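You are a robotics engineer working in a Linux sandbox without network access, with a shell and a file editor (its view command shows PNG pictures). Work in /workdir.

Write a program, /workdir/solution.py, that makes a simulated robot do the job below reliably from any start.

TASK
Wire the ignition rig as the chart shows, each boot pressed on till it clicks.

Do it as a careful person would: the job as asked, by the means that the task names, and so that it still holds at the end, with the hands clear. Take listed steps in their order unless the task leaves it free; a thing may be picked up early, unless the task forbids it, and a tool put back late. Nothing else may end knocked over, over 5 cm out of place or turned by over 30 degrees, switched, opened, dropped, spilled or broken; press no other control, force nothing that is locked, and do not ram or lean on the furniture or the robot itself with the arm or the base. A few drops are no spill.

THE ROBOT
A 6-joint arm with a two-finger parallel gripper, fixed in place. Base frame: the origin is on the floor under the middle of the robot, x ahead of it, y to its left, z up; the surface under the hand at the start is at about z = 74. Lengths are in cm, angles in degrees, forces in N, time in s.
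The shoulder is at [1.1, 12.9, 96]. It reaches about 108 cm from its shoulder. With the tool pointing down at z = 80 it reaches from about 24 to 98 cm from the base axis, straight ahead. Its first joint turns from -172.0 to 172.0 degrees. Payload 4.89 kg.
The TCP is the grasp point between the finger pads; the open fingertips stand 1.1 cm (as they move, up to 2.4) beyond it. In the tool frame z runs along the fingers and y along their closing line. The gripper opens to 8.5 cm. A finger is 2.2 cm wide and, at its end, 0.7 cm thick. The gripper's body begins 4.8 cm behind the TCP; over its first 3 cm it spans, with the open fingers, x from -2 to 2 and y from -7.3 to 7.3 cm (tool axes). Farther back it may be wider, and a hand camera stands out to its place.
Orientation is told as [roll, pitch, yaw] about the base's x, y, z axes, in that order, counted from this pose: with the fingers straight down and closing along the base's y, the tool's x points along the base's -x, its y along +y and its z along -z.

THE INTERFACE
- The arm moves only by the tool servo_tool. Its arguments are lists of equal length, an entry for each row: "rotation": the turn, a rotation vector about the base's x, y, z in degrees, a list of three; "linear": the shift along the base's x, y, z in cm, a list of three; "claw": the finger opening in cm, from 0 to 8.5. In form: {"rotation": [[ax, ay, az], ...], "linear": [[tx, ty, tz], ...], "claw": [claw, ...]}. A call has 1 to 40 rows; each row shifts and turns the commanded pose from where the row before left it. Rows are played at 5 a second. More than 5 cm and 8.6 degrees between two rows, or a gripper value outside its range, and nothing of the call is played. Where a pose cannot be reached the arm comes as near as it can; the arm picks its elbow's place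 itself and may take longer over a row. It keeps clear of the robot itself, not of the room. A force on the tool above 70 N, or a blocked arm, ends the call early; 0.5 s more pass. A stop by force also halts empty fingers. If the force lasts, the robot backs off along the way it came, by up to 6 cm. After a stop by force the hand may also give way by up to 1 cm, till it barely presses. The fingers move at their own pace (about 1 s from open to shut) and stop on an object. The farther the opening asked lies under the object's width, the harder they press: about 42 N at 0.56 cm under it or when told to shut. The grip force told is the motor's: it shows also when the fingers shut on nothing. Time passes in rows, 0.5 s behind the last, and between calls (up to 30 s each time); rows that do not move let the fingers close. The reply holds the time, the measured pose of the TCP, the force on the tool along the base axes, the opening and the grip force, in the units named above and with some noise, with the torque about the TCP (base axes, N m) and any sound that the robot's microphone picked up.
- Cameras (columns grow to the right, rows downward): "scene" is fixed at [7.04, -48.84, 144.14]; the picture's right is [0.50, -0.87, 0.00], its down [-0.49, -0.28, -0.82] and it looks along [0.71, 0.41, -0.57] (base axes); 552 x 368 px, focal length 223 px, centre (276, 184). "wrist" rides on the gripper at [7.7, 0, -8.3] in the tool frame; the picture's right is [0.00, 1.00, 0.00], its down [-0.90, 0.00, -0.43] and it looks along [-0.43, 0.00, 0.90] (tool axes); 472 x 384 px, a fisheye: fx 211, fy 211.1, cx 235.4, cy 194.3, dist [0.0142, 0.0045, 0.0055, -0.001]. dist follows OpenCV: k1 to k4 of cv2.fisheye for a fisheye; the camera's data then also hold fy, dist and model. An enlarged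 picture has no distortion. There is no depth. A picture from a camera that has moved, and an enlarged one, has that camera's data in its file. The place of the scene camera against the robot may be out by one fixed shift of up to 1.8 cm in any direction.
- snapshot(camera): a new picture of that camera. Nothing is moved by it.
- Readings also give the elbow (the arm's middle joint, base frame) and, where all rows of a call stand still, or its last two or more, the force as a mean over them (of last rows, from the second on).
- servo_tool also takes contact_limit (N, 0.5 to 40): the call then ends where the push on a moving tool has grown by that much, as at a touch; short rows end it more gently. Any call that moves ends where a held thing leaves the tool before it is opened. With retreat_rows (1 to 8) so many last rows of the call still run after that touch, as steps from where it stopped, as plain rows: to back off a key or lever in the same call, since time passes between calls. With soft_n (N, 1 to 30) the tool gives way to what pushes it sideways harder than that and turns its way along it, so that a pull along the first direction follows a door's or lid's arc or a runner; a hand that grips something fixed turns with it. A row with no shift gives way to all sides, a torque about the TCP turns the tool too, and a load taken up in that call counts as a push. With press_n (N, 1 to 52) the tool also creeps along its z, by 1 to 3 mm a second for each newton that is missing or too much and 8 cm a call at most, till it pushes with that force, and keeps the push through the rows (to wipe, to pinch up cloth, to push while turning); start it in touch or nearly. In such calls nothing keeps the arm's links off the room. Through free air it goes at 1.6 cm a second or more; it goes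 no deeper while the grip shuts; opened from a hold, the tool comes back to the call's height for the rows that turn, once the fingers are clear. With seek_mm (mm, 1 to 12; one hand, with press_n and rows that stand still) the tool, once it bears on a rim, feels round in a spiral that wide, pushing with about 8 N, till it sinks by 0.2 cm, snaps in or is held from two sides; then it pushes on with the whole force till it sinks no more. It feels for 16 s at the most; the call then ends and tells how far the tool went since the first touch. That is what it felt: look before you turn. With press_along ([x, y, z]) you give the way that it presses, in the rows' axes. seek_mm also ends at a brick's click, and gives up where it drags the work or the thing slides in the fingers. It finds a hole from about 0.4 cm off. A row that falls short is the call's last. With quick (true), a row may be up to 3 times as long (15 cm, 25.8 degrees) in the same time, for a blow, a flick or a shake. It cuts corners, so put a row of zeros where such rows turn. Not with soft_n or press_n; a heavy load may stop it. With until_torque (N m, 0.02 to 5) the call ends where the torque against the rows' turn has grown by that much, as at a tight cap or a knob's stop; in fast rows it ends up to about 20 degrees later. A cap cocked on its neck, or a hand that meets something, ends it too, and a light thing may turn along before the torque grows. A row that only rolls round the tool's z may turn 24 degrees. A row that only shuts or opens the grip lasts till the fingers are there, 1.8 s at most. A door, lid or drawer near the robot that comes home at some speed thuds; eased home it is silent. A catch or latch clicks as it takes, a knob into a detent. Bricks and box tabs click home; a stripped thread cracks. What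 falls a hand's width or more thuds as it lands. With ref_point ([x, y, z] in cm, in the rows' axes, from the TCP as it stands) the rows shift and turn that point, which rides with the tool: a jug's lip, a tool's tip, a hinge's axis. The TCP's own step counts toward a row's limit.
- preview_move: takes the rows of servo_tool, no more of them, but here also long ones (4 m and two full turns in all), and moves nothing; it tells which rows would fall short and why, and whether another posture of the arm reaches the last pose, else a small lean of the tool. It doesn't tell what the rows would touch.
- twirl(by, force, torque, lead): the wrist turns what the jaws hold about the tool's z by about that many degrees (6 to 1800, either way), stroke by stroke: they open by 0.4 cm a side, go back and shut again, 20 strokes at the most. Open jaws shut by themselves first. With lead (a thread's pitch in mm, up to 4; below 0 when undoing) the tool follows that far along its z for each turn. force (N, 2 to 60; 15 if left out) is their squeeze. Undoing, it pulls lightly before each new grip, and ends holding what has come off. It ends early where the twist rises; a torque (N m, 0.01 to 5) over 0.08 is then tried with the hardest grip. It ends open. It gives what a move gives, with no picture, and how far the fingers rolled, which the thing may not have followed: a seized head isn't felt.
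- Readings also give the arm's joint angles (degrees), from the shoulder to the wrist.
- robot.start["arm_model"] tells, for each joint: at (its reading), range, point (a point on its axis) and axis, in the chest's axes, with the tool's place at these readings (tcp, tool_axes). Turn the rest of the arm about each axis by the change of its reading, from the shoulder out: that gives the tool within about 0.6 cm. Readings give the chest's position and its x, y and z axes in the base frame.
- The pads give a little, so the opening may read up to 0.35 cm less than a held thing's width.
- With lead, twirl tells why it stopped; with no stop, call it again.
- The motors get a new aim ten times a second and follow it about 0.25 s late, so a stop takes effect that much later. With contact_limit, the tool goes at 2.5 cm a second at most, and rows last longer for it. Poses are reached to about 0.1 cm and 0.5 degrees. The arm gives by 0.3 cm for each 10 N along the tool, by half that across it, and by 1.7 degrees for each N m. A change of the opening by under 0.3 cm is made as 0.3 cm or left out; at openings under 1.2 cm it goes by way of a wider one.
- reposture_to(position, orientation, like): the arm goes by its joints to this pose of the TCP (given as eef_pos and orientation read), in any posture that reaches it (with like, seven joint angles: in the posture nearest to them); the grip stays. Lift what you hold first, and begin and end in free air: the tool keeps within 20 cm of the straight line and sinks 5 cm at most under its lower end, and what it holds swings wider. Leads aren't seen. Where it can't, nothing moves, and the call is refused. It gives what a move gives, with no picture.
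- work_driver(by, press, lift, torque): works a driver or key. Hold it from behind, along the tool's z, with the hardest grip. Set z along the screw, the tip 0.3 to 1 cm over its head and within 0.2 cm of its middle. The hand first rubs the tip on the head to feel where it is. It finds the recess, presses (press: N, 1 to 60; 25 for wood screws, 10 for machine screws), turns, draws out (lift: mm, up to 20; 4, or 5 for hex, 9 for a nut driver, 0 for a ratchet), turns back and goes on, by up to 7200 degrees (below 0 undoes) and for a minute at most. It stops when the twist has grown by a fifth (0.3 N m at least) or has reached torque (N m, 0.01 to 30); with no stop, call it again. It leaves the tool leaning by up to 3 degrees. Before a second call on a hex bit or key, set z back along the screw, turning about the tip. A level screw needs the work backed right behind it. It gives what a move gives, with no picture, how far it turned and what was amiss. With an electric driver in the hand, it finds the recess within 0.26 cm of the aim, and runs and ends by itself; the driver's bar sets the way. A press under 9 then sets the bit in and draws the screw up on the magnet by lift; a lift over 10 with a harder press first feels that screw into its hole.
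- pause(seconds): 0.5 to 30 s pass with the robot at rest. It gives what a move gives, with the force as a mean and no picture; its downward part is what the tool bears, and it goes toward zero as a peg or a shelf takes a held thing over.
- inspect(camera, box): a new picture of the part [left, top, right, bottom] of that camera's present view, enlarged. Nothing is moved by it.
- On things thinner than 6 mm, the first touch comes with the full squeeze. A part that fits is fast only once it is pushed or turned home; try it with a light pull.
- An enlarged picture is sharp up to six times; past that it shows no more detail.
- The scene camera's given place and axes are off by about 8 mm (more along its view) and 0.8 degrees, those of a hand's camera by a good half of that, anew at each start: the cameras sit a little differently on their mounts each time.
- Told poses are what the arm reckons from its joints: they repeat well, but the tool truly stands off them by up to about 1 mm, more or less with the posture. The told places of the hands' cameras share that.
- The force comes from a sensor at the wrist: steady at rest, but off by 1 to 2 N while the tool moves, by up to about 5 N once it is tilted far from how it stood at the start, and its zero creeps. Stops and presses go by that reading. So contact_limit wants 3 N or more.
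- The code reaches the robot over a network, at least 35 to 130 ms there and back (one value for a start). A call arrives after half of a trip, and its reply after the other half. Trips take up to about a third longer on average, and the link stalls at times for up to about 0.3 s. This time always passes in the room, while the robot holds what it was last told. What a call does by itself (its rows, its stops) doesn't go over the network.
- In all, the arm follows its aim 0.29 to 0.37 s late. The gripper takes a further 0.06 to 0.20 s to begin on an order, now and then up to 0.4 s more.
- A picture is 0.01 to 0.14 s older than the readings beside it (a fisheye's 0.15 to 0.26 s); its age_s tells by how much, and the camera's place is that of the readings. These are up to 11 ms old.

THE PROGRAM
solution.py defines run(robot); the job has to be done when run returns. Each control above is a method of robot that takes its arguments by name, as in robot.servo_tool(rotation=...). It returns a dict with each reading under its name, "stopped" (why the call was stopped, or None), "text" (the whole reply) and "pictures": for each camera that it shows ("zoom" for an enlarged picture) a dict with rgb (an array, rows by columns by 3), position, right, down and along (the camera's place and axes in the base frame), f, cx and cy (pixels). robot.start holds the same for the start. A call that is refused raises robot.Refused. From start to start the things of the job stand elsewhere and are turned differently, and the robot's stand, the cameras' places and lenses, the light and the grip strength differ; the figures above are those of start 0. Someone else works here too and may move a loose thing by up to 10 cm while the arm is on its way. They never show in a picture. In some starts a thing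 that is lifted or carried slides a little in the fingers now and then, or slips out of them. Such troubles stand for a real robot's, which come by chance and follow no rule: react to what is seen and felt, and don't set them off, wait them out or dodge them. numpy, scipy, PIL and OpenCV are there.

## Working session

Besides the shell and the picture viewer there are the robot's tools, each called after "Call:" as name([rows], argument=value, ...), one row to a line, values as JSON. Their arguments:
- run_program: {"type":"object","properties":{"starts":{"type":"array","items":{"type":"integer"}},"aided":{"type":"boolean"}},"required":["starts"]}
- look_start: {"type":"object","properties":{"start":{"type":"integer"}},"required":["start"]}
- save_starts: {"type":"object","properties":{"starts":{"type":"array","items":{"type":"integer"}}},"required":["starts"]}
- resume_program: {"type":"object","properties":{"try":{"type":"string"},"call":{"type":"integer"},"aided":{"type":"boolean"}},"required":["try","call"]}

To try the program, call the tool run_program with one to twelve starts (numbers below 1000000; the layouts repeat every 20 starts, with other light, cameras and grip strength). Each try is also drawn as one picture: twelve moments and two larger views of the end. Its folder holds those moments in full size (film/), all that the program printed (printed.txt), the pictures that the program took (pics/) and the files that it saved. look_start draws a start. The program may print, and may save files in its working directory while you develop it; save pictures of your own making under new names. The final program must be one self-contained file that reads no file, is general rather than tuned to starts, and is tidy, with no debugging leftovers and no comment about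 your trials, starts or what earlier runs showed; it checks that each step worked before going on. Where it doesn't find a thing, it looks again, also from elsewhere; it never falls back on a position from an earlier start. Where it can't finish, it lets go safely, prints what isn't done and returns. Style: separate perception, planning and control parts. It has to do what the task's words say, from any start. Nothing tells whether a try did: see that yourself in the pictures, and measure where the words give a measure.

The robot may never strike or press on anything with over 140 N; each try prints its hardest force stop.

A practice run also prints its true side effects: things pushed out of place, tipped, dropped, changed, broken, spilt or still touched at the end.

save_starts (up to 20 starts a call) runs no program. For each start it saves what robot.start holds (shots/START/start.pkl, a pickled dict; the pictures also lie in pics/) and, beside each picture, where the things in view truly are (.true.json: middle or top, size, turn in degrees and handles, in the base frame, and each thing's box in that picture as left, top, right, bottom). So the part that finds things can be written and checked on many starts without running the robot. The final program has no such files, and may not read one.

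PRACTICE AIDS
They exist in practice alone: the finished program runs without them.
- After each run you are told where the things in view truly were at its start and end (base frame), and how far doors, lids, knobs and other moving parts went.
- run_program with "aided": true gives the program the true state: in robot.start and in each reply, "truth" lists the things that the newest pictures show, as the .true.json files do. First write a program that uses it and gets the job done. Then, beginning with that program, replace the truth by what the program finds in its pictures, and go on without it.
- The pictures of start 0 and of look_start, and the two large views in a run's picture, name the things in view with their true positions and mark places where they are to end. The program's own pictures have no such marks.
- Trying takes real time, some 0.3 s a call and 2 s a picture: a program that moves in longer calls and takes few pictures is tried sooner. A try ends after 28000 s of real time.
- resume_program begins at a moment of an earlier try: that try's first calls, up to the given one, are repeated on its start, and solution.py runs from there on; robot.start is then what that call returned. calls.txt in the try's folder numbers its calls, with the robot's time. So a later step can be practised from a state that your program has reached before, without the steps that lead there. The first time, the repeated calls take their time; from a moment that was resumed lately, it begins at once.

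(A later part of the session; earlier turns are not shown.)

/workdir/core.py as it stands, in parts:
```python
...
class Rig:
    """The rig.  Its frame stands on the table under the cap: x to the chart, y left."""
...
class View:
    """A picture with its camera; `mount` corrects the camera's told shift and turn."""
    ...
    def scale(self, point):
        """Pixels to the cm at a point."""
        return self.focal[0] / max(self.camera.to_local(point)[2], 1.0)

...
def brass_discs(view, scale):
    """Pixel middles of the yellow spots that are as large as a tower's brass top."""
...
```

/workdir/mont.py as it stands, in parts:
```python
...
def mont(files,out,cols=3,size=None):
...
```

```bash
cd /workdir && cat src/b_perception.py
```

```text
# =============================================================================
# Perception
# =============================================================================

class View:
    """A picture with its camera; `mount` corrects the camera's told shift and turn."""

    def __init__(self, picture, mount):
        self.picture = picture
        self.rgb = picture["rgb"]
        told = np.column_stack([picture[key] for key in ("right", "down", "along")])
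        self.camera = Pose(picture["position"] + told @ mount[:3], told @ turn(mount[3:]))
        self.centre = np.array([picture["cx"], picture["cy"]]) - 0.5
        self.focal = np.array([picture["f"], picture.get("fy", picture["f"])])
        self.fisheye = picture["dist"] if picture.get("model") == "fisheye" else None

    def _stretch(self, angle):
        return 1 + sum(k * angle ** (2 * n + 2) for n, k in enumerate(self.fisheye))

    def project(self, points):
        local = self.camera.to_local(points)
        if self.fisheye is None:
            return self.centre + self.focal * local[..., :2] / np.maximum(local[..., 2:], 1e-3)
        off = np.maximum(np.linalg.norm(local[..., :2], axis=-1, keepdims=True), 1e-9)
        angle = np.arctan2(off, local[..., 2:])
        return self.centre + self.focal * local[..., :2] / off * angle * self._stretch(angle)

    def rays(self, pixels):
        flat = (np.asarray(pixels, float) - self.centre) / self.focal
        off = np.maximum(np.linalg.norm(flat, axis=-1, keepdims=True), 1e-9)
        angle = np.arctan(off)
        if self.fisheye is not None:
            for _ in range(6):
                angle = off / self._stretch(angle)
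        return np.concatenate([flat / off * np.sin(angle), np.cos(angle)], axis=-1) @ self.camera.axes.T

    def scale(self, point):
        """Pixels to the cm at a point."""
        return self.focal[0] / max(self.camera.to_local(point)[2], 1.0)

    def shows(self, pixels, border=2):
        size = np.array(self.rgb.shape[1::-1])
        return np.all((pixels >= border) & (pixels <= size - 1 - border), axis=-1)

    def sample(self, image, pixels):
        """Values of one of this view's images at pixels; zero outside."""
        flat = np.clip(pixels.reshape(-1, 2), -9, 9999).astype(np.float32)
        rows = np.pad(flat, ((0, -len(flat) % 1024), (0, 0))).reshape(-1, 1024, 2)
        values = cv2.remap(image, rows, None, cv2.INTER_LINEAR)
        return values.reshape(-1, *image.shape[2:])[:len(flat)].reshape(pixels.shape[:-1] + image.shape[2:])

    @cached_property
    def smooth(self):
        return cv2.GaussianBlur(self.rgb.astype(np.float32), (0, 0), 0.8) + 4

    @cached_property
    def tones(self):
        """The picture on a scale on which dark edges count nearly as much as bright ones."""
        return np.sqrt(self.smooth) * 8

    @cached_property
    def tints(self):
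        """How red and how blue each pixel is, whatever its brightness."""
        red, green, blue = np.moveaxis(np.log(self.smooth), -1, 0)
        return {"red": red - green, "blue": blue - red}

    @cached_property
    def cables(self):
        """For each cable colour, how surely each pixel shows such a cable (0 to 1)."""
        red, green, blue = np.moveaxis(self.smooth, -1, 0)
        return {"red": np.clip((self.tints["red"] - 0.55) / 0.3, 0, 1) * np.clip((red - green - 15) / 20, 0, 1),
                "blue": np.clip((self.tints["blue"] - 0.4) / 0.3, 0, 1) * np.clip((blue - red - 10) / 15, 0, 1)}


def disc_kernel(radius):
    n = int(radius)
    kernel = (np.hypot(*np.mgrid[-n:n + 1, -n:n + 1]) <= radius).astype(np.float32)
    return kernel / kernel.sum()


def grid(xs, ys, z):
    return np.stack(np.broadcast_arrays(xs[:, None], ys[None, :], z), axis=-1).astype(float)


# ---- The rig ----------------------------------------------------------------

def sight_rig(view):
    """The rig's rough place, from the red-brown cap and coil top; None if unseen."""
    step = 0.5
    points = grid(np.arange(20, 110, step), np.arange(-65, 65, step), TABLE_GUESS + 7.5)
    pixels = view.project(points)
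    green, tint = view.sample(view.smooth[..., 1].copy(), pixels), view.sample(view.tints["red"], pixels)
    lit = green > 25
    brown = np.clip(tint - np.median(tint[lit]), 0, 0.3) * (green < 0.9 * np.median(green[lit]))
    caps = cv2.filter2D(brown, -1, disc_kernel(4.0 / step))
    cap = points.reshape(-1, 3)[caps.argmax()]
    coil_in_rig = np.array(Rig.TOWERS["coil"][:2])
    ring = np.abs(np.linalg.norm(points - cap, axis=-1) - np.linalg.norm(coil_in_rig)) < 1.5
    coils = cv2.filter2D(brown, -1, disc_kernel(2.0 / step)) * ring
    if min(caps.max(), coils.max()) < 0.15:
        return None
    dx, dy, _ = points.reshape(-1, 3)[coils.argmax()] - cap
    yaw = np.degrees(np.arctan2(dy, dx) - np.arctan2(*coil_in_rig[::-1]))
    return Rig([cap[0], cap[1], TABLE_GUESS], yaw)


def brass_discs(view, scale):
    """Pixel middles of the yellow spots that are as large as a tower's brass top."""
    radius = 0.37 * scale
    yellow = view.smooth[..., 1] - view.smooth[..., 2]
    spots = cv2.GaussianBlur(yellow, (0, 0), 0.5 * radius) - cv2.GaussianBlur(yellow, (0, 0), 1.5 * radius)
    peaks = (spots >= cv2.dilate(spots, np.ones((int(3 * radius) | 1,) * 2))) & (spots > 0.3 * spots.max())
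    n = int(2 * radius) + 1
    offsets = np.stack(np.mgrid[-n:n + 1, -n:n + 1][::-1], axis=-1).astype(float)
    off = np.linalg.norm(offsets, axis=-1) / radius
    discs = []
    for middle in np.argwhere(peaks)[:, ::-1].astype(float):
        if not view.shows(middle, n):
            continue
        for _ in range(4):
            patch = view.sample(yellow, middle + offsets)
            low, high = np.median(patch[(off > 1.25) & (off < 1.6)]), np.median(patch[off < 0.5])
            weight = np.clip(2 * (patch - low) / max(high - low, 1.0) - 0.5, 1e-6, 1) * (off < 1.4)
            middle = middle + np.tensordot(weight, offsets, 2) / weight.sum()
        if high - low > 12 and 0.5 < weight.sum() / (np.pi * radius ** 2) < 1.5:
            discs.append(middle)
    return np.array(discs).reshape(-1, 2)


def match_discs(view, rig, discs):
    """Pairs (tower number, pixel), by the shift that lays most towers on discs."""
    tops = rig.frame.to_world(list(Rig.TOWERS.values()))
    expected, scale = view.project(tops), view.scale(tops[4])
    slack = scale * (0.35 + 0.15 * np.linalg.norm(tops - tops[4], axis=1))
    best, least = [], np.inf
    for shift in (discs[:, None] - expected[None, :5]).reshape(-1, 2):
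        gaps = np.linalg.norm(expected[:, None] + shift - discs[None], axis=-1)
        cost = np.minimum(gaps.min(axis=1) / slack, 1).sum()
        if cost < least and np.linalg.norm(shift) < 5 * scale:
            least = cost
            best = [(n, discs[row.argmin()]) for n, row in enumerate(gaps) if row.min() < slack[n]]
    return best if len(best) >= 4 else []


def calibrate(pictures, rig):
    """The rig's exact place and the camera's mount error, or None if the views disagree."""
    towers = np.array(list(Rig.TOWERS.values()))
    state = np.r_[np.zeros(6), rig.frame.at, rig.yaw]
    views = [View(picture, state[:6]) for picture in pictures]
    scales = [view.scale(rig.frame.to_world(towers[4])) for view in views]
    spots = [brass_discs(view, scale) for view, scale in zip(views, scales)]

    def errors(x):
        tops = towers @ turn(UP * x[9]).T + x[6:9]
        misses = [(View(picture, x[:6]).project(tops)[[n for n, _ in pairs]] - [at for _, at in pairs]) / scale
                  for picture, pairs, scale in zip(pictures, matches, scales) if pairs]
        return np.concatenate([miss.ravel() for miss in misses] + [0.02 * x[:6]])

    for _ in range(3):
        matches = [match_discs(View(picture, state[:6]), rig, discs) for picture, discs in zip(pictures, spots)]
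        if sum(map(bool, matches)) < 3:
            return None
        fit = least_squares(errors, state, loss="soft_l1", f_scale=0.02)
        state = fit.x
        rig = Rig(state[6:9], state[9])
    whole = sum(len(pairs) == len(towers) for pairs in matches)
    return (rig, state[:6]) if whole >= 3 and np.percentile(np.abs(fit.fun), 85) < 0.05 else None


# ---- Cables -----------------------------------------------------------------

def cable_ends(view, colour, scale):
    """Pixels at which a cable of this colour stops."""
    shrink = min(1.0, 6 / (2 * CABLE_RADIUS * scale))
    mask = cv2.resize(view.cables[colour], None, fx=shrink, fy=shrink, interpolation=cv2.INTER_AREA)
    width = 2 * CABLE_RADIUS * scale * shrink
    n = int(2 * width) + 1
    v, u = np.mgrid[-n:n + 1, -n:n + 1]
    ends = np.zeros_like(mask)
    for angle in np.radians(np.arange(0, 360, 15)):
        along, side = u * np.cos(angle) + v * np.sin(angle), v * np.cos(angle) - u * np.sin(angle)
        bar = np.clip(0.3 * width + 0.5 - np.abs(side), 0, 1)
        behind, ahead = bar * ((along < 0) & (along > -2 * width)), bar * ((along > 0) & (along < 1.5 * width))
        kernel = behind / behind.sum() - ahead / ahead.sum()
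        ends = np.maximum(ends, cv2.filter2D(mask, -1, kernel.astype(np.float32)))
    peaks = (ends >= cv2.dilate(ends, np.ones((int(width) | 1,) * 2))) & (ends > 0.62)
    return (np.argwhere(peaks)[:, ::-1] + 0.5) / shrink - 0.5


def crossing(view_a, pixels_a, view_b, pixels_b, slack):
    """Points at which rays of one view pass rays of another within `slack`."""
    a, b = view_a.rays(pixels_a)[:, None], view_b.rays(pixels_b)[None]
    base, cosine = view_b.camera.at - view_a.camera.at, np.sum(a * b, axis=-1)
    along_a = (a @ base - cosine * (b @ base)) / np.maximum(1 - cosine ** 2, 1e-6)
    along_b = along_a * cosine - b @ base
    on_a, on_b = view_a.camera.at + along_a[..., None] * a, view_b.camera.at + along_b[..., None] * b
    return ((on_a + on_b) / 2)[np.linalg.norm(on_a - on_b, axis=-1) < slack]


def cable_cloud(views, colour, low, high):
    """Points between two heights that all the views, at least three, show as cable."""
    clouds = []
    for view in views[:2]:
        mask = (view.cables[colour] > 0.5).astype(np.uint8)
        depth = cv2.distanceTransform(mask, cv2.DIST_L2, 3)
        spine = np.argwhere((depth > 1.5) & (depth >= cv2.dilate(depth, np.ones((3, 3))) - 0.5))[:, ::-1]
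        rays = view.rays(spine[::3])
        rays = rays[rays[:, 2] < -0.2]
        if not len(rays):
            continue
        heights = np.arange(low, high, 0.15) - view.camera.at[2]
        points = view.camera.at + rays[:, None] * (heights / rays[:, 2:])[..., None]
        votes, seen = 0, 0
        for other in views:
            pixels = other.project(points)
            votes = votes + other.sample(cv2.GaussianBlur(other.cables[colour], (0, 0), 2), pixels)
            seen = seen + other.shows(pixels)
        merit = np.where(seen >= 3, votes / np.maximum(seen, 1), 0)
        best = merit.max(axis=1, keepdims=True)
        near = (merit > best - 0.05) & (np.abs(np.arange(len(heights)) - merit.argmax(axis=1)[:, None]) < 6)
        clouds.append(((points * near[..., None]).sum(axis=1) / near.sum(axis=1)[:, None])[best[:, 0] > 0.82])
    cloud = np.concatenate(clouds + [np.zeros((0, 3))])
    cloud = cloud[np.unique(np.round(cloud / 0.3), axis=0, return_index=True)[1]]
    return cloud[cKDTree(cloud).query_ball_point(cloud, 0.9, return_length=True) >= 4]


# ---- Boots ------------------------------------------------------------------

def outline(boot, eye, count=7):
    """Points on the boot's visible edges with their tangents, in the boot's own terms.

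    A point is (distance from the tip, radius, angle from the side that faces
    the eye); the last column tells whether its edge runs round the boot.
    """
    shape = boot.shape
    to_eye = eye - boot.middle
    ahead = to_eye @ boot.axis
    aside = max(np.linalg.norm(to_eye - ahead * boot.axis), 1e-3)
    flare = (shape.radius - shape.neck) / shape.shoulder
    rows = []

    def flanks(first, last, start_radius, slope, n):
        for along in np.linspace(first, last, n):
            radius = start_radius + slope * along
            cosine = (radius + slope * (ahead + shape.length / 2 - along)) / aside
            if abs(cosine) < 0.9:
                rows.extend((along, radius, side * np.arccos(cosine), slope, 0) for side in (-1, 1))

    def ring(along, radius, first, last, n):
        rows.extend((along, radius, angle, 0, 1) for angle in np.radians(np.linspace(first, last, n)))

    flanks(shape.shoulder + 0.15, shape.length - 0.15, shape.radius, 0, count)
    flanks(0.15, shape.shoulder - 0.15, shape.neck, flare, count // 2)
    flanks(-1.0, -0.3 - max(0.0, ahead / aside) * shape.radius * 0.5, CABLE_RADIUS, 0, count // 2)
    ring(shape.length, shape.radius, -65, 65, count)
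    if ahead > 0.3 * aside:
        ring(shape.length, shape.radius, 115, 245, count)
    if ahead < 0.3 * aside:
        ring(0, CABLE_RADIUS, -45, 45, 3)
    if -ahead * flare > 1.3 * aside:
        ring(shape.shoulder, shape.radius, 100, 150, count // 2)
        ring(shape.shoulder, shape.radius, 210, 260, count // 2)
    return np.array(rows)


def outline_points(boot, eye, rows):
    """The places and tangents in space of the rows of an outline."""
    along, radius, angle, slope, is_ring = (column[:, None] for column in rows.T)
    side = unit(np.cross(boot.axis, eye - boot.middle))
    front = np.cross(side, boot.axis)
    outward = front * np.cos(angle) + side * np.sin(angle)
    tangents = np.where(is_ring, np.cross(boot.axis, outward), boot.axis + slope * outward)
    return boot.tip + along * boot.axis + radius * outward, tangents


def edges_near(view, boot, rows, reach):
    """For each outline point: the best edge pixel within `reach`, the normal and the edge's strength."""
    points, tangents = outline_points(boot, view.camera.at, rows)
    pixels, scale = view.project(points), view.scale(boot.middle)
    along = unit(view.project(points + 0.02 * tangents) - pixels)
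    normals = along[:, ::-1] * [1, -1]
    span = max(2.0, reach * scale)
    steps = np.arange(-np.ceil(span) - 2, np.ceil(span) + 2.1, 0.5)
    spread = np.linspace(-1, 1, 3) * max(1.5, 0.06 * scale)
    lines = (pixels[:, None, None] + steps[:, None, None] * normals[:, None, None]
             + spread[:, None] * along[:, None, None])
    tones = view.sample(view.tones, lines).mean(axis=2)
    slopes = np.linalg.norm(tones[:, 4:] - tones[:, :-4], axis=-1) / 2
    steps = steps[2:-2]
    inner = slopes[:, 1:-1]
    crests = (inner >= slopes[:, :-2]) & (inner >= slopes[:, 2:])
    merit = np.sqrt(inner) * crests * np.exp(-0.5 * (steps[1:-1] / span) ** 2)
    best, each = merit.argmax(axis=1) + 1, np.arange(len(rows))
    before, peak, after = slopes[each, best - 1], slopes[each, best], slopes[each, best + 1]
    offset = steps[best] + 0.25 * np.clip((after - before) / np.maximum(2 * peak - before - after, 1e-6), -1, 1)
    seen = view.shows(lines[:, [0, -1], 1]).all(axis=1)
    strength = np.clip(peak / 2.0 - 0.3, 0, 1) * (merit.max(axis=1) > 0)
    return pixels + offset[:, None] * normals, normals, np.where(seen, strength, np.nan)


def nudged(boot, change):
    """The boot shifted by change[:3] and swung about its middle by change[3:] (cm at its ends)."""
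    axis = unit(boot.axis + change[3:] @ np.array(across(boot.axis)) / (boot.shape.length / 2))
    return replace(boot, tip=boot.middle + change[:3] - axis * boot.shape.length / 2, axis=axis)


def fit_boot(views, boot, reaches=(0.35, 0.25, 0.15, 0.1, 0.06, 0.06), leash=None):
    """The boot moved so that its outline lies on edges in the views.

    `leash(boot)` gives further errors that are to stay small, for what a
    single view leaves open.  The result's support is the share of its outline
    that lies on an edge.
    """
    for reach in reaches:
        found = []
        for view in views:
            rows = outline(boot, view.camera.at)
            found.append((view, rows, *edges_near(view, boot, rows, reach)))

        def misses(trial):
            return np.concatenate([
                np.sum((view.project(outline_points(trial, view.camera.at, rows)[0]) - edges) * normals, axis=1)
                / view.scale(boot.middle) for view, rows, edges, normals, _ in found])

        def errors(change):
            trial = nudged(boot, change)
            return np.r_[misses(trial), leash(trial) if leash else []]

        strength = np.concatenate([row[-1] for row in found])
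        start = errors(np.zeros(5))
        slopes = np.column_stack([(errors(1e-3 * step) - start) / 1e-3 for step in np.eye(5)])
        change, weights = np.zeros(5), np.ones(len(start))
        for _ in range(6):
            left = (start + slopes @ change)[:len(strength)]
            weights[:len(strength)] = np.nan_to_num(strength) / (1 + (left / (0.3 * reach)) ** 2)
            weighted = slopes.T * weights
            change = -np.linalg.solve(weighted @ slopes + 0.02 * np.eye(5), weighted @ start)
        boot = nudged(boot, change)
    slack = max(0.035, 1.0 / np.mean([view.scale(boot.middle) for view in views]))
    on_edge = strength * (np.abs(misses(boot)) < slack)
    return replace(boot, support=float(np.nansum(on_edge) / max(np.isfinite(strength).sum(), 0.6 * len(strength))))


def cable_behind(views, colour, tip, axes):
    """For each axis, how well the views show cable behind the tip and none ahead of it."""
    merit, seen = 0.0, 0
    for view in views:
        if view.shows(view.project(tip)):
            soft = cv2.GaussianBlur(view.cables[colour], (0, 0), 0.12 * view.scale(tip))
            line = view.sample(soft, view.project(tip + axes[:, None] * np.array(
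                [-1.8, -1.4, -1.0, -0.6, 1.0, 1.6, 2.2])[:, None]))
            merit, seen = merit + line[:, :4].mean(axis=1) - line[:, 4:].mean(axis=1), seen + 1
    return merit / max(seen, 2) * np.ones(len(axes))


def directions(count):
    """Unit vectors spread evenly over the sphere."""
    n = np.arange(count) + 0.5
    z, angle = 1 - 2 * n / count, np.pi * (1 + 5 ** 0.5) * n
    return np.column_stack([np.sqrt(1 - z * z) * np.cos(angle), np.sqrt(1 - z * z) * np.sin(angle), z])


def boots_at(views, colour, tip):
    """The boots of each shape that fit best on a cable's end."""
    axes = directions(1500)
    merit = cable_behind(views, colour, tip, axes)
    if merit.max() < 0.5:
        return []
    good = merit > merit.max() - 0.04
    axis = unit(axes[good].mean(axis=0))
    shapes = (SHORT, LONG) if colour == "red" else (SHORT,)
    return [fit_boot(views, Boot(shape, colour, tip, axis)) for shape in shapes]


def find_boots(views, centre, radius, rig, colours=("red", "blue")):
    """All boots that the views show within a radius of a point."""
    fits = []
    for colour in colours:
        ends = [(view, cable_ends(view, colour, view.scale(centre))) for view in views]
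        tips = np.concatenate([crossing(*a, *b, 0.3) for a, b in combinations(ends, 2)])
        tips = tips[(np.linalg.norm(tips - centre, axis=1) < radius) & (tips[:, 2] > rig.table)]
        tips = tips[rig.distance(tips) > -0.7]
        while len(tips):
            near = np.linalg.norm(tips[:, None] - tips[None], axis=-1) < 0.45
            group = near[near.sum(axis=1).argmax()]
            fits += boots_at(views, colour, tips[group].mean(axis=0))
            tips = tips[~group]
    boots = []
    for boot in sorted(fits, key=lambda fit: -fit.support):
        real = boot.support > 0.5 and cable_behind(views, boot.colour, boot.tip, boot.axis[None])[0] > 0.4
        if real and all(other.distance(boot.middle) > 0.2 for other in boots):
            boots.append(boot)
    return boots
```

```bash
cd /workdir && cat src/c_planning.py src/d_control.py dev_metro.py
```

```text
# =============================================================================
# Planning
# =============================================================================

TRAVEL_HEIGHT = 29.5
PAD_HALF_WIDTH = 1.1


class Arm:
    """Kinematics of the six-joint arm, elbow up, from the robot's own description."""

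    def __init__(self, start):
        model = start["arm_model"]
        chest = Pose(np.array(start["chest position"]), np.array(start["chest axes"]).T)
        points, axes = chest.to_world(model["point"]), unit(model["axis"]) @ chest.axes.T
        side = axes[1]
        self.base = points[0]
        self.upper = np.linalg.norm(np.cross(points[3] - points[1], side))
        self.fore = np.linalg.norm(np.cross(points[4] - points[3], side))
        self.offset = (points[5] - self.base) @ side
        self.link = abs((points[6] - points[5]) @ axes[5])
        self.hand = (chest.to_world(model["tcp"]) - points[5]) @ axes[6]
        self.limits = np.delete(model["range"], 2, axis=0) + [[3, -3], [3, -3], [12, -6], [5, -5], [5, -5], [5, -5]]
        self.limits[4] = [15, 165]

    def solve(self, poses):
        """Joint angles (NaN where out of reach), and spheres around the links."""
        at, axes = np.array([pose.at for pose in poses]), np.array([pose.axes for pose in poses])
        tool_x, tool_z = axes[..., 0], axes[..., 2]
        wrist = at - self.hand * tool_z
        x, y, _ = (wrist - self.base).T
        with np.errstate(invalid="ignore"):
            pan = np.arctan2(y, x) - np.arcsin(self.offset / np.hypot(x, y))
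            out = np.column_stack([np.cos(pan), np.sin(pan), 0 * pan])
            side = np.cross(UP, out)
            link = unit(np.cross(tool_z, side))
            knuckle = wrist - self.link * link
            reach, rise = np.sum((knuckle - self.base) * out, axis=1), knuckle[:, 2] - self.base[2]
            bend = np.arccos((reach ** 2 + rise ** 2 - self.upper ** 2 - self.fore ** 2) / (2 * self.upper * self.fore))
            lean = np.arctan2(reach, rise) - np.arctan2(self.fore * np.sin(bend), self.upper + self.fore * np.cos(bend))
            pitch = lean + bend + np.arctan2(link[:, 2], np.sum(link * out, axis=1))
            swing = np.arccos(np.sum(tool_z * side, axis=1))
            roll = np.arctan2(np.sum(tool_x * np.cross(link, tool_z), axis=1), -np.sum(tool_x * link, axis=1))
        joints = np.degrees(np.column_stack([pan, lean, bend, pitch, swing, roll]))
        joints[~np.all((joints > self.limits[:, 0]) & (joints < self.limits[:, 1]), axis=1)] = np.nan
        elbow = self.base + self.upper * (out * np.sin(lean)[:, None] + UP * np.cos(lean)[:, None])
        forearm = knuckle - self.offset * side
        centres = [wrist - 1.5 * tool_z, wrist + 4 * tool_z, (wrist + knuckle) / 2, knuckle - 1.5 * link,
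                   (knuckle + forearm) / 2, forearm, 0.8 * forearm + 0.2 * elbow, 0.6 * forearm + 0.4 * elbow]
        return joints, np.concatenate([np.stack(centres, axis=1), np.full((len(at), len(centres), 1), 6.0)], axis=2)

    def reaches(self, pose):
        return np.isfinite(self.solve([pose])[0]).all()


def fingertip_reach(opening):
    """How far the fingertips stand beyond the TCP."""
    return np.sqrt(5.715 ** 2 - (opening / 2 - 0.49) ** 2) - 3.29


def hand_spheres(opening):
    """Spheres (x, y, z, radius) in the tool frame that fill the gripper and its camera."""
    half, tip = opening / 2, fingertip_reach(opening)
    finger = [(x, half + 0.38, tip - back, 0.38) for x in (-0.72, 0, 0.72) for back in (0.38, 1.1, 1.8, 2.6, 3.4)]
    finger += [(x, half + y, tip, 0.0) for x in (-PAD_HALF_WIDTH, PAD_HALF_WIDTH) for y in (0, 0.75)]
    finger += [(0, half + 0.75, tip - 1.5, 0.6), (0, half + 0.9, tip - 2.6, 0.8)]
    finger += [(x, y, z, 1.0) for x in (-0.5, 0.5) for y, z in (
        (half + 1.0, tip - 4.0), (half + 2.4, tip - 5.0), (half / 2 + 4.2, tip - 7.0), (5.7, -7.0), (4.5, -8.0))]
    finger += [(x, y, z, 0.8) for x in (-1.2, 1.2) for y, z in ((half + 0.8, tip - 5.6), (half / 2 + 1.1, -5.2))]
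    finger += [(0, 2.2, -8.0, 2.3)]
    body = [(0, 0, -11.3, 4.0), (0, 0, -14.5, 4.1), (0, 0, -17.5, 4.4),
            (8.3, 0, -9.6, 2.3), (6.0, 0, -11.3, 0.9), (4.6, 0, -12.2, 0.9)]
    return np.vstack([finger, np.array(finger) * [1, -1, 1, 1], body])


def boot_spheres(boot):
    shape = boot.shape
    along = np.linspace(shape.shoulder, shape.length - 0.6 * shape.radius, 4)
    return np.column_stack([boot.tip + along[:, None] * boot.axis, np.full(4, shape.radius)])


@dataclass(frozen=True, eq=False)
class Scene:
    """What the hand has to keep clear of.  Cables give way, all else is hard."""
    arm: Arm
    rig: Rig
    boots: tuple = ()
    cables: np.ndarray = None

    def without(self, boot):
        """The scene less this boot and the first of its cable."""
        own = segment_distance(self.cables, boot.mouth, boot.tip - 3.5 * boot.axis) < 0.9
        return replace(self, boots=tuple(b for b in self.boots if b is not boot), cables=self.cables[~own])

    def room(self, spheres):
        """Gap between each sphere and the hard things."""
        centres = spheres[..., :3]
        gaps = [centres[..., 2] - self.rig.table + 0.15, self.rig.distance(centres)]
        return np.min(gaps + [boot.distance(centres) for boot in self.boots], axis=0) - spheres[..., 3]

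    def rate(self, poses, opening, load=None):
        """For each tool pose: the least gap (-inf if out of reach), and how far cables are pushed."""
        joints, links = self.arm.solve(poses)
        fine = np.isfinite(joints).all(axis=1)
        gaps, pushes = np.full(len(poses), -np.inf), np.zeros(len(poses))
        local = hand_spheres(opening) if load is None else np.vstack([hand_spheres(opening), boot_spheres(load)])
        for n in np.flatnonzero(fine):
            spheres = np.vstack([np.column_stack([poses[n].to_world(local[:, :3]), local[:, 3]]), links[n]])
            gaps[n] = self.room(spheres).min()
            near = self.cables[np.linalg.norm(self.cables - poses[n].backed(6).at, axis=1) < 16]
            if len(near):
                apart = np.linalg.norm(near[:, None] - spheres[:, :3], axis=-1) - spheres[:, 3]
                pushes[n] = np.clip(CABLE_RADIUS + 0.3 - apart.min(axis=1), 0, 1.5).sum() * 0.3
        return gaps, pushes


def heading_of(axes):
    """The heading of a tool, taken from its closing line."""
    return np.degrees(np.arctan2(-axes[0, 1], axes[1, 1]))


def between(start, goal, long_way=False, step=2.5):
    """Poses on a straight line to the goal, turning about the upright one way or the other."""
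    first, last = heading_of(start.axes), heading_of(goal.axes)
    sweep = (last - first + 180) % 360 - 180
    if long_way:
        sweep -= np.copysign(360, sweep)
    lean = turn(-UP * first) @ start.axes
    change = turn_of(turn(-UP * last) @ goal.axes @ lean.T)
    count = int(max(np.linalg.norm(goal.at - start.at) / step, np.hypot(sweep, np.linalg.norm(change)) / 7.5)) + 1
    return [Pose(start.at + share * (goal.at - start.at), turn(UP * (first + share * sweep)) @ turn(share * change) @ lean)
            for share in np.arange(1, count + 1) / count]


def raised(arm, pose, height):
    """The pose lifted to a height, and drawn in or pushed out as far as the arm needs."""
    lifted = pose.shifted(UP * max(0.0, height - pose.at[2]))
    inward = unit((arm.base - pose.at) * [1, 1, 0])
    options = (lifted.shifted(inward * shift) for shift in (0, 3, 6, -3, 10, -6, 15, 20))
    return next((option for option in options if arm.reaches(option)), lifted)


def routes(scene, start, goal, height, opening, load=None):
    """Clear ways up to a height above the table, across and down, each with its push on cables."""
    up, over = (raised(scene.arm, pose, scene.rig.table + height) for pose in (start, goal))
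    inward = unit((scene.arm.base - (up.at + over.at) / 2) * [1, 1, 0])
    floor = min(0.25, scene.rate([start, goal], opening, load)[0].clip(-0.5).min() - 0.1)
    for detour in (0, 8, -8, 16):
        for long_way in (False, True):
            level = between(up, over, long_way)
            level = [pose.shifted(inward * detour * np.sin(np.pi * (n + 1) / len(level))) for n, pose in enumerate(level)]
            poses = between(start, up) + level + between(over, goal)
            joints = scene.arm.solve(poses)[0]
            if np.isfinite(joints).all() and np.abs(np.diff(joints, axis=0)).max() < 40:
                gaps, pushes = scene.rate(poses, opening, load)
                if gaps.min() > floor:
                    yield poses, pushes.sum()


def look_pose(point, heading, slant, distance, ahead=12.0):
    """Tool pose whose camera sees a point from `slant` off the vertical, clear of the fingers."""
    axes = tool_axes(heading, slant - ahead)
    sight = np.sin(np.radians(slant)) * bearing(heading) - np.cos(np.radians(slant)) * UP
    return Pose(point - distance * sight - axes @ CAMERA_IN_TOOL, axes)


def in_sight(scene, eye, points):
    """The share of the points that the rig and the chart do not hide from an eye."""
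    lines = points[:, None] + unit(eye - points)[:, None] * np.arange(1.5, 22, 0.5)[:, None]
    return np.mean(scene.rig.distance(lines).min(axis=1) > 0.1)


def look_poses(scene, point, slant, distance, headings, count):
    """Up to `count` free poses that see a point from well apart; early headings are preferred."""
    probes = point + np.array([[0, 0, 0], [0, 0, 1.5], [1.5, 0, 0], [-1.5, 0, 0], [0, 1.5, 0], [0, -1.5, 0]])
    options = []
    for rank, heading in enumerate(headings):
        heading += scene.rig.yaw
        pose = look_pose(point, heading, slant, distance)
        shortfall = scene.rig.table + TRAVEL_HEIGHT - pose.at[2]
        pose = look_pose(point, heading, slant, distance + max(0.0, shortfall) / np.cos(np.radians(slant)))
        if scene.rate([pose], 3.0)[0][0] > 1.5:
            options.append((1 - in_sight(scene, pose.to_world(CAMERA_IN_TOOL), probes) + 0.02 * rank, heading, pose))
    chosen = []
    for _, heading, pose in sorted(options, key=lambda option: option[0]):
        if len(chosen) < count and all(abs((heading - other + 180) % 360 - 180) >= 35 for other, _ in chosen):
            chosen.append((heading, pose))
    return [pose for _, pose in sorted(chosen, key=lambda option: option[0])]


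@dataclass(frozen=True, eq=False)
class Grip:
    """A way to take hold of something: the tool's pose and the opening to come in with."""
    pose: Pose
    opening: float
    cost: float


def grip_pose(boot, facing, slant, depth):
    """Tool pose that holds a boot at `slant` to the fingers, with the camera on the side `facing`.

    The boot's axis passes `depth` inside the pads' trailing corner, and its
    mouth stands a little beyond their leading corner.
    """
    sine, cosine = np.sin(np.radians(slant)), np.cos(np.radians(slant))
    tool_x, tool_z = sine * boot.axis + cosine * facing, cosine * boot.axis - sine * facing
    proud = 0.4 if boot.shape is SHORT else 0.8
    corner = boot.mouth - (2 * PAD_HALF_WIDTH * sine + proud) * boot.axis - depth * facing
    at = corner + PAD_HALF_WIDTH * tool_x - fingertip_reach(2 * boot.shape.radius) * tool_z
    return Pose(at, np.column_stack([tool_x, np.cross(tool_z, tool_x), tool_z]))


def boot_grips(scene, boot):
    """Grips on a boot from which it can be pressed on, the best first."""
    scene = scene.without(boot)
    width = 2 * boot.shape.radius
    upright = abs(boot.axis[2]) > 0.6
    first, second = across(boot.axis)
    top = -np.sign(second[2]) * -second if not upright else second
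    options = []
    for roll in (range(0, 360, 15) if upright else (0, -15, 15)):
        facing = turn(boot.axis * roll) @ top
        for slant in (25, 30, 35, 42):
            for depth in ((1.0,) if upright else (0.72, 0.5)):
                cost = 0.03 * (slant - 25) + (0 if upright else 0.02 * abs(roll) + 3 * (0.72 - depth))
                options.append((grip_pose(boot, facing, slant, depth), cost))
    poses, costs = [pose for pose, _ in options], np.array([cost for _, cost in options])
    grips = []
    for spare in (1.5, 0.8):
        rated = [scene.rate([pose.backed(back) for pose in poses], opening)
                 for back, opening in ((0, width), (0, width + spare), (2, width + spare), (5, width + spare))]
        gaps, pushes = np.min([r[0] for r in rated], axis=0), np.sum([r[1] for r in rated], axis=0)
        total = costs + pushes + 0.5 * (1.5 - spare) + np.clip(0.6 - gaps, 0, 1)
        grips += [Grip(poses[n], width + spare, total[n]) for n in np.flatnonzero(gaps > 0.2)]
    return sorted(grips, key=lambda grip: grip.cost)


def seat_pose(held, terminal, heading):
    """Tool pose at which the boot in the hand sits home on a terminal."""
    level = tool_axes(heading, 0)
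    axes = aligning(level @ held.axis, -UP) @ level
    return Pose(terminal.seat - axes @ held.mouth, axes)


def seat_options(scene, held, terminal):
    """Clear poses for pressing the held boot onto a terminal, each with a cost."""
    poses = [seat_pose(held, terminal, scene.rig.yaw + heading) for heading in range(-180, 180, 10)]
    width = 2 * held.shape.radius
    rated = [scene.rate([pose.shifted(UP * lift).backed(back) for pose in poses], opening)
             for lift, back, opening in ((0, 0, width + 0.9), (terminal.depth + 1, 0, width), (0, 4, width + 0.9))]
    gaps, pushes = np.min([r[0] for r in rated], axis=0), np.sum([r[1] for r in rated], axis=0)
    return [(poses[n], pushes[n] + 2 * np.clip(0.7 - gaps[n], 0, 1)) for n in np.flatnonzero(gaps > 0.15)]


def arch(a, b):
    """Points on the bow that a lead makes between two upright boots' tips."""
    share = np.linspace(0, 1, 90)[:, None]
    for lift in np.arange(20.0, 4.0, -0.5):
        points = ((1 - share) ** 3 * a + 3 * (1 - share) ** 2 * share * (a + lift * UP)
                  + 3 * (1 - share) * share ** 2 * (b + lift * UP) + share ** 3 * b)
        if np.linalg.norm(np.diff(points, axis=0), axis=1).sum() < CABLE_LENGTH:
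            break
    return points


# =============================================================================
# Control
# =============================================================================

class Hand:
    """Moves the tool, works the fingers and takes pictures."""

    MAX_ROWS = 40

    def __init__(self, robot):
        self.robot = robot
        self.mount = np.zeros(6)
        self._read(robot.start)
        self.claw = min(8.5, self.opening)
        self.lens = robot.start["pictures"]["wrist"]
        told = View(self.lens, self.mount).camera
        self.camera_in_tool = Pose(self.pose.to_local(told.at), self.pose.axes.T @ told.axes)

    def _read(self, reply):
        axes = Rotation.from_euler("xyz", reply["orientation"], degrees=True).as_matrix() @ TOOL_DOWN
        self.pose = Pose(np.array(reply["eef_pos"], float), axes)
        self.force = np.array(reply["force"], float)
        self.opening = reply["opening"]
        self.stopped = reply.get("stopped")
        self.heard = str(reply.get("heard", ""))

    def rows(self, shifts, turns=None, **options):
        """Play rows with the grip as it is; True if they all ran."""
        turns = np.zeros((len(shifts), 3)) if turns is None else turns
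        for first in range(0, len(shifts), self.MAX_ROWS):
            part = slice(first, first + self.MAX_ROWS)
            self._read(self.robot.servo_tool(rotation=np.asarray(turns[part], float).tolist(),
                                             linear=np.asarray(shifts[part], float).tolist(),
                                             claw=[self.claw] * len(shifts[part]), **options))
            if self.stopped:
                return False
        return True

    def rest(self, seconds=0.5):
        self._read(self.robot.pause(seconds=seconds))

    def follow(self, poses, guard=None):
        """Go through the poses; a push of `guard` ends the move with a Setback."""
        chain = [self.pose] + list(poses) + [poses[-1]]
        shifts = [b.at - a.at for a, b in zip(chain, chain[1:])]
        turns = [turn_of(b.axes @ a.axes.T) for a, b in zip(chain, chain[1:])]
        done = self.rows(shifts, turns, **({"contact_limit": guard} if guard else {}))
        if not done or np.linalg.norm(self.pose.at - poses[-1].at) > 1.0:
            raise Setback(f"the hand did not get where it was sent ({self.stopped or 'it fell short'})")

    def move(self, goal, step=2.5, guard=None):
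        self.follow(between(self.pose, goal, step=step), guard)

    def settle(self, goal):
        """Take out what the last move fell short by."""
        for _ in range(2):
            miss = np.linalg.norm(goal.at - self.pose.at), np.linalg.norm(turn_of(goal.axes @ self.pose.axes.T))
            if miss[0] > 0.05 or miss[1] > 0.4:
                self.move(goal, step=1.0)

    def set_opening(self, claw):
        self.claw = float(claw)
        self.rows(np.zeros((3, 3)))

    def overview(self):
        self.rest()
        return View(self.robot.snapshot(camera="wrist")["pictures"]["wrist"], self.mount)

    def close_up(self, point, radius, rest=True):
        """An enlarged picture of what lies within a radius of a point."""
        if rest:
            self.rest()
        axes = self.pose.axes @ self.camera_in_tool.axes
        now = View({**self.lens, "position": self.pose.to_world(self.camera_in_tool.at),
                    "right": axes[:, 0], "down": axes[:, 1], "along": axes[:, 2]}, self.mount)
        size = np.array(now.rgb.shape[1::-1])
        half = np.clip(now.focal[0] * np.arctan2(radius, np.linalg.norm(point - now.camera.at)), 39, 130)
        middle = np.clip(now.project(point), half, size - half)
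        box = [int(value) for value in np.r_[middle - half, middle + half]]
        return View(self.robot.inspect(camera="wrist", box=box)["pictures"]["zoom"], self.mount)

import pickle
def run(robot):
    hand=Hand(robot); arm=Arm(robot.start)
    hand.move(Pose(hand.pose.at*[1,1,0]+UP*114,hand.pose.axes),step=4); hand.move(Pose(np.array([62.,-8,114]),TOOL_DOWN),step=4)
    rig=sight_rig(hand.overview()); scene=Scene(arm,rig,(),np.zeros((0,3)))
    out=[]
    def visit(tag,P,h,s,d,rads):
        pose=look_pose(P,h,s,d)
        if scene.rate([pose],8.5)[0][0]<1: return
        for poses,_ in routes(scene,hand.pose,pose,20,8.5):
            hand.follow(poses); break
        else: return
        q=arm.solve([hand.pose])[0][0]
        for r in rads: out.append((tag,hand.close_up(P,r).picture))
        out.append(('q',q,robot.pause(seconds=0.5)['joint angles']))
    P=rig.frame.to_world([0,6.5,9])
    for h,s,d in [(0,10,24),(0,10,40),(0,40,30),(80,40,27),(-80,40,36),(120,20,28),(-120,25,26),(40,-15,30)]: visit('rig',P,h,s,d,[11,15])
    for k in (0,3):
        P=rig.terminals[f'plug {k+1}'].top
        for h,s,d in [(0,0,22),(30,55,24),(-60,55,24),(90,50,24)]: visit(f'plug{k}',P,h,s,d,[3])
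    t=robot.start['truth']; t=t if isinstance(t,list) else t['things']
    P=np.mean([b['centre'] for b in t if 'boot' in b['name'] and b['centre'][1]<rig.frame.at[1]-12 and b['centre'][0]<rig.frame.at[0]+6],axis=0)
    for h,s,d in [(0,0,20),(0,45,22),(-90,45,22),(90,45,22)]: visit('boots',P,h,s,d,[4])
    pickle.dump((out,t),open('metro.pkl','wb'))
```

```bash
cd /workdir; cat mont.py; cat t4.py; cat > t5.py <<'E'
import pickle, numpy as np, cv2
from core import *
from mont import mont
for s in (0,2):
    out,t=pickle.load(open(f'runs/008_start{s}/metro.pkl','rb'))
    print(s,[o[0] for o in out])
    for o in out:
        if o[0]=='q': print(np.round(o[1],1),o[2])
    fs=[]
    for i,o in enumerate(out):
        if o[0]!='q':
            f=f'v/m{s}_{i:02d}.png'; cv2.imwrite(f,o[1]['rgb'][...,::-1]); fs.append(f)
E
python3 t5.py
```

```text
import sys, cv2, numpy as np
def mont(files,out,cols=3,size=None):
    ims=[cv2.imread(f) if isinstance(f,str) else f for f in files]
    H=max(i.shape[0] for i in ims); W=max(i.shape[1] for i in ims)
    if size: W=H=size
    o=[]
    for i,f in zip(ims,files):
        if size:
            k=min(W/i.shape[1],H/i.shape[0]); i=cv2.resize(i,None,fx=k,fy=k,interpolation=cv2.INTER_CUBIC if k>1 else cv2.INTER_AREA)[:H,:W]
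        c=np.zeros((H,W,3),np.uint8); c[:i.shape[0],:i.shape[1]]=i
        if isinstance(f,str): cv2.putText(c,f.split('/')[-1][:-4],(3,14),0,0.5,(0,255,255),1)
        o.append(c)
    while len(o)%cols: o.append(o[0]*0)
    cv2.imwrite(out,np.vstack([np.hstack(o[i:i+cols]) for i in range(0,len(o),cols)]))
if __name__=='__main__':
    mont(sys.argv[4:],sys.argv[1],int(sys.argv[2]),int(sys.argv[3]) or None)
from core import *
import pickle,time
for s in [1,2,3,8,10,14,18,19,5,6]:
    L=lambda n: pickle.load(open(f'runs/007_start{s}/{n}.pkl','rb'))[0]
    t=time.time(); rig=sight_rig(View(L('ov'),np.zeros(6)))
    r=calibrate([L(f'z{i}') for i in range(4)],rig)
    print(s,rig.frame.at,round(rig.yaw,1),r and (r[0].frame.at.round(2),round(r[0].yaw,2),r[1].round(2)),round(time.time()-t,2))
0 ['rig', 'rig', 'q', 'rig', 'rig', 'q', 'rig', 'rig', 'q', 'rig', 'rig', 'q', 'rig', 'rig', 'q', 'rig', 'rig', 'q', 'rig', 'rig', 'q', 'rig', 'rig', 'q', 'plug0', 'q', 'plug0', 'q', 'plug0', 'q', 'plug0', 'q', 'plug3', 'q', 'plug3', 'q', 'plug3', 'q', 'plug3', 'q', 'boots', 'q', 'boots', 'q', 'boots', 'q', 'boots', 'q']
[-17.7  22.6  86.2 107.1  90.5 -17.6] [-17.7, 22.7, 0.0, 86.1, 107.0, 90.6, -17.6]
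[-18.5  16.   71.8  85.6  90.6 -18.4] [-18.5, 16.0, 0.0, 71.8, 85.6, 90.6, -18.4]
[-28.   -6.2 124.9 144.   77.3 -25.2] [-28.1, -6.1, 0.0, 124.9, 144.0, 77.2, -25.3]
[ -35.4   19.    89.8   96.2   64.8 -118.3] [-35.4, 19.0, 0.0, 89.9, 96.3, 64.8, -118.2]
[  3.7  12.8  91.8 108.3 117.8  82.6] [3.7, 12.8, 0.0, 91.8, 108.3, 117.8, 82.6]
[ -21.3   18.8   84.4   97.1   85.  -141.4] [-21.3, 18.9, 0.0, 84.4, 97.2, 84.9, -141.3]
[-12.4  21.   85.5 102.5 102.4 107.8] [-12.4, 21.0, 0.0, 85.5, 102.6, 102.4, 107.7]
[ -4.4  41.   51.7  72.6 108.5 -40.8] [-4.4, 41.1, 0.0, 51.7, 72.6, 108.5, -40.8]
[-8.8 52.5 38.8 79.7 91.6 -8.7] [-8.8, 52.5, 0.0, 38.7, 79.6, 91.6, -8.7]
[-27.4  18.9 114.8 160.6  55.4 -48.6] [-27.4, 18.9, 0.0, 114.7, 160.4, 55.4, -48.7]
[  8.1  30.3  94.6 144.3 129.2  61.1] [8.1, 30.3, 0.0, 94.5, 144.3, 129.2, 61.1]
[ -26.5   40.3   63.7   84.8   56.5 -122.4] [-26.5, 40.4, 0.0, 63.7, 84.8, 56.5, -122.4]
[-24.   54.5  35.2  78.8  94.7 -23.9] [-24.1, 54.5, 0.0, 35.2, 78.8, 94.6, -23.9]
[-47.3  24.1 102.2 137.9  48.5 -72.9] [-47.3, 24.1, 0.0, 102.2, 137.9, 48.5, -72.9]
[-13.5  26.6 104.2 163.6 119.5  37.8] [-13.5, 26.7, 0.0, 104.2, 163.6, 119.5, 37.8]
[ -41.    53.8   37.5   64.3   61.9 -137.7] [-41.0, 53.8, 0.0, 37.5, 64.3, 61.9, -137.6]
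[-36.4  52.1  55.1  97.2  97.  -36. ] [-36.4, 52.1, 0.0, 55.1, 97.3, 97.0, -36.0]
[-53.3  28.8 108.6 158.5  64.3 -48.2] [-53.2, 28.8, 0.0, 108.6, 158.5, 64.2, -48.2]
[-29.1  35.4  95.8 148.9 118.8  56.3] [-29.1, 35.4, 0.0, 95.8, 148.9, 118.7, 56.3]
[ -50.8   54.4   47.9   75.7   69.9 -145.2] [-50.8, 54.4, 0.0, 47.7, 75.6, 69.9, -145.2]
2 ['rig', 'rig', 'q', 'rig', 'rig', 'q', 'rig', 'rig', 'q', 'rig', 'rig', 'q', 'rig', 'rig', 'q', 'rig', 'rig', 'q', 'rig', 'rig', 'q', 'rig', 'rig', 'q', 'plug0', 'q', 'plug0', 'q', 'plug0', 'q', 'plug0', 'q', 'plug3', 'q', 'plug3', 'q', 'plug3', 'q', 'plug3', 'q']
[-10.4  21.3  88.1 107.6  90.2 -10.4] [-10.4, 21.3, 0.0, 88.1, 107.6, 90.3, -10.4]
[-10.8  14.4  73.8  86.1  90.5 -10.8] [-10.8, 14.3, 0.0, 73.9, 86.1, 90.5, -10.7]
[-16.8  -7.6 126.8 146.2  82.2 -15. ] [-16.8, -7.6, 0.0, 126.7, 146.1, 82.2, -15.1]
[ -28.8   14.8   96.3  101.3   63.5 -111.2] [-28.8, 14.8, 0.0, 96.3, 101.3, 63.6, -111.1]
[ 11.7  15.2  87.6 102.2 117.9  92.1] [11.8, 15.3, 0.0, 87.5, 102.1, 117.9, 92.1]
[ -14.    17.    87.1   98.7   84.  -134.1] [-14.0, 17.0, 0.0, 87.1, 98.6, 84.0, -134.1]
[ -5.   20.2  86.1 100.9 101.6 115.2] [-5.0, 20.3, 0.0, 86.1, 100.8, 101.6, 115.2]
[  2.   42.2  49.4  69.7 106.2 -34.6] [2.0, 42.2, 0.0, 49.4, 69.8, 106.2, -34.6]
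[-3.3 52.2 39.2 79.5 90.4 -3.3] [-3.3, 52.2, 0.0, 39.2, 79.5, 90.4, -3.3]
[-19.2  18.3 117.2 167.   59.1 -40.2] [-19.2, 18.2, 0.0, 117.2, 166.9, 59.1, -40.2]
[ 15.2  32.3  89.3 135.2 131.   70.3] [15.2, 32.3, 0.0, 89.4, 135.3, 131.0, 70.2]
[ -21.1   36.6   71.    92.1   54.4 -116.2] [-21.1, 36.7, 0.0, 71.0, 92.1, 54.4, -116.3]
[-19.   48.6  46.1  83.3  94.1 -18.5] [-18.9, 48.6, 0.0, 46.0, 83.3, 94.1, -18.5]
[-42.5  18.8 111.2 145.3  49.3 -66.8] [-42.4, 18.8, 0.0, 111.2, 145.4, 49.4, -66.6]
[ -5.5  24.9 106.  159.4 123.5  45.5] [-5.5, 24.9, 0.0, 106.0, 159.4, 123.6, 45.5]
[ -36.9   44.1   55.5   74.3   60.4 -133.6] [-36.9, 44.0, 0.0, 55.6, 74.4, 60.4, -133.6]
```

```bash
cd /workdir && cat > t5.py <<'E'
import pickle, numpy as np, cv2
from core import *
from mont import mont
s=0
out,t=pickle.load(open(f'runs/008_start{s}/metro.pkl','rb'))
ims=[]
rig=Rig([61.7,-13.4,74],0)
pics=[o[1] for o in out if o[0]=='rig']
import glob,json
print(sorted(glob.glob('runs/008_start0/pics/*.png'))[:4])
for p in pics[::2]+pics[1::2][:4]:
    v=View(p,np.zeros(6))
    sc=v.scale(np.array([66,-13,83.]))
    d=brass_discs(v,sc)
    im=np.ascontiguousarray(p['rgb'][...,::-1])
    for x in d: cv2.circle(im,tuple(np.round(x).astype(int)),10,(0,255,0),1)
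    ims.append(im); print(round(sc,1),len(d))
mont(ims,'v/a.png',4)
E
python3 t5.py
```

```text
['runs/008_start0/pics/000_scene.png', 'runs/008_start0/pics/000_wrist.png', 'runs/008_start0/pics/005_wrist.png', 'runs/008_start0/pics/008_zoom.png']
18.8 6
20.2 6
19.7 10
23.8 5
17.3 7
21.6 6
16.5 7
19.4 6
12.5 8
14.3 7
13.6 10
16.2 5
```

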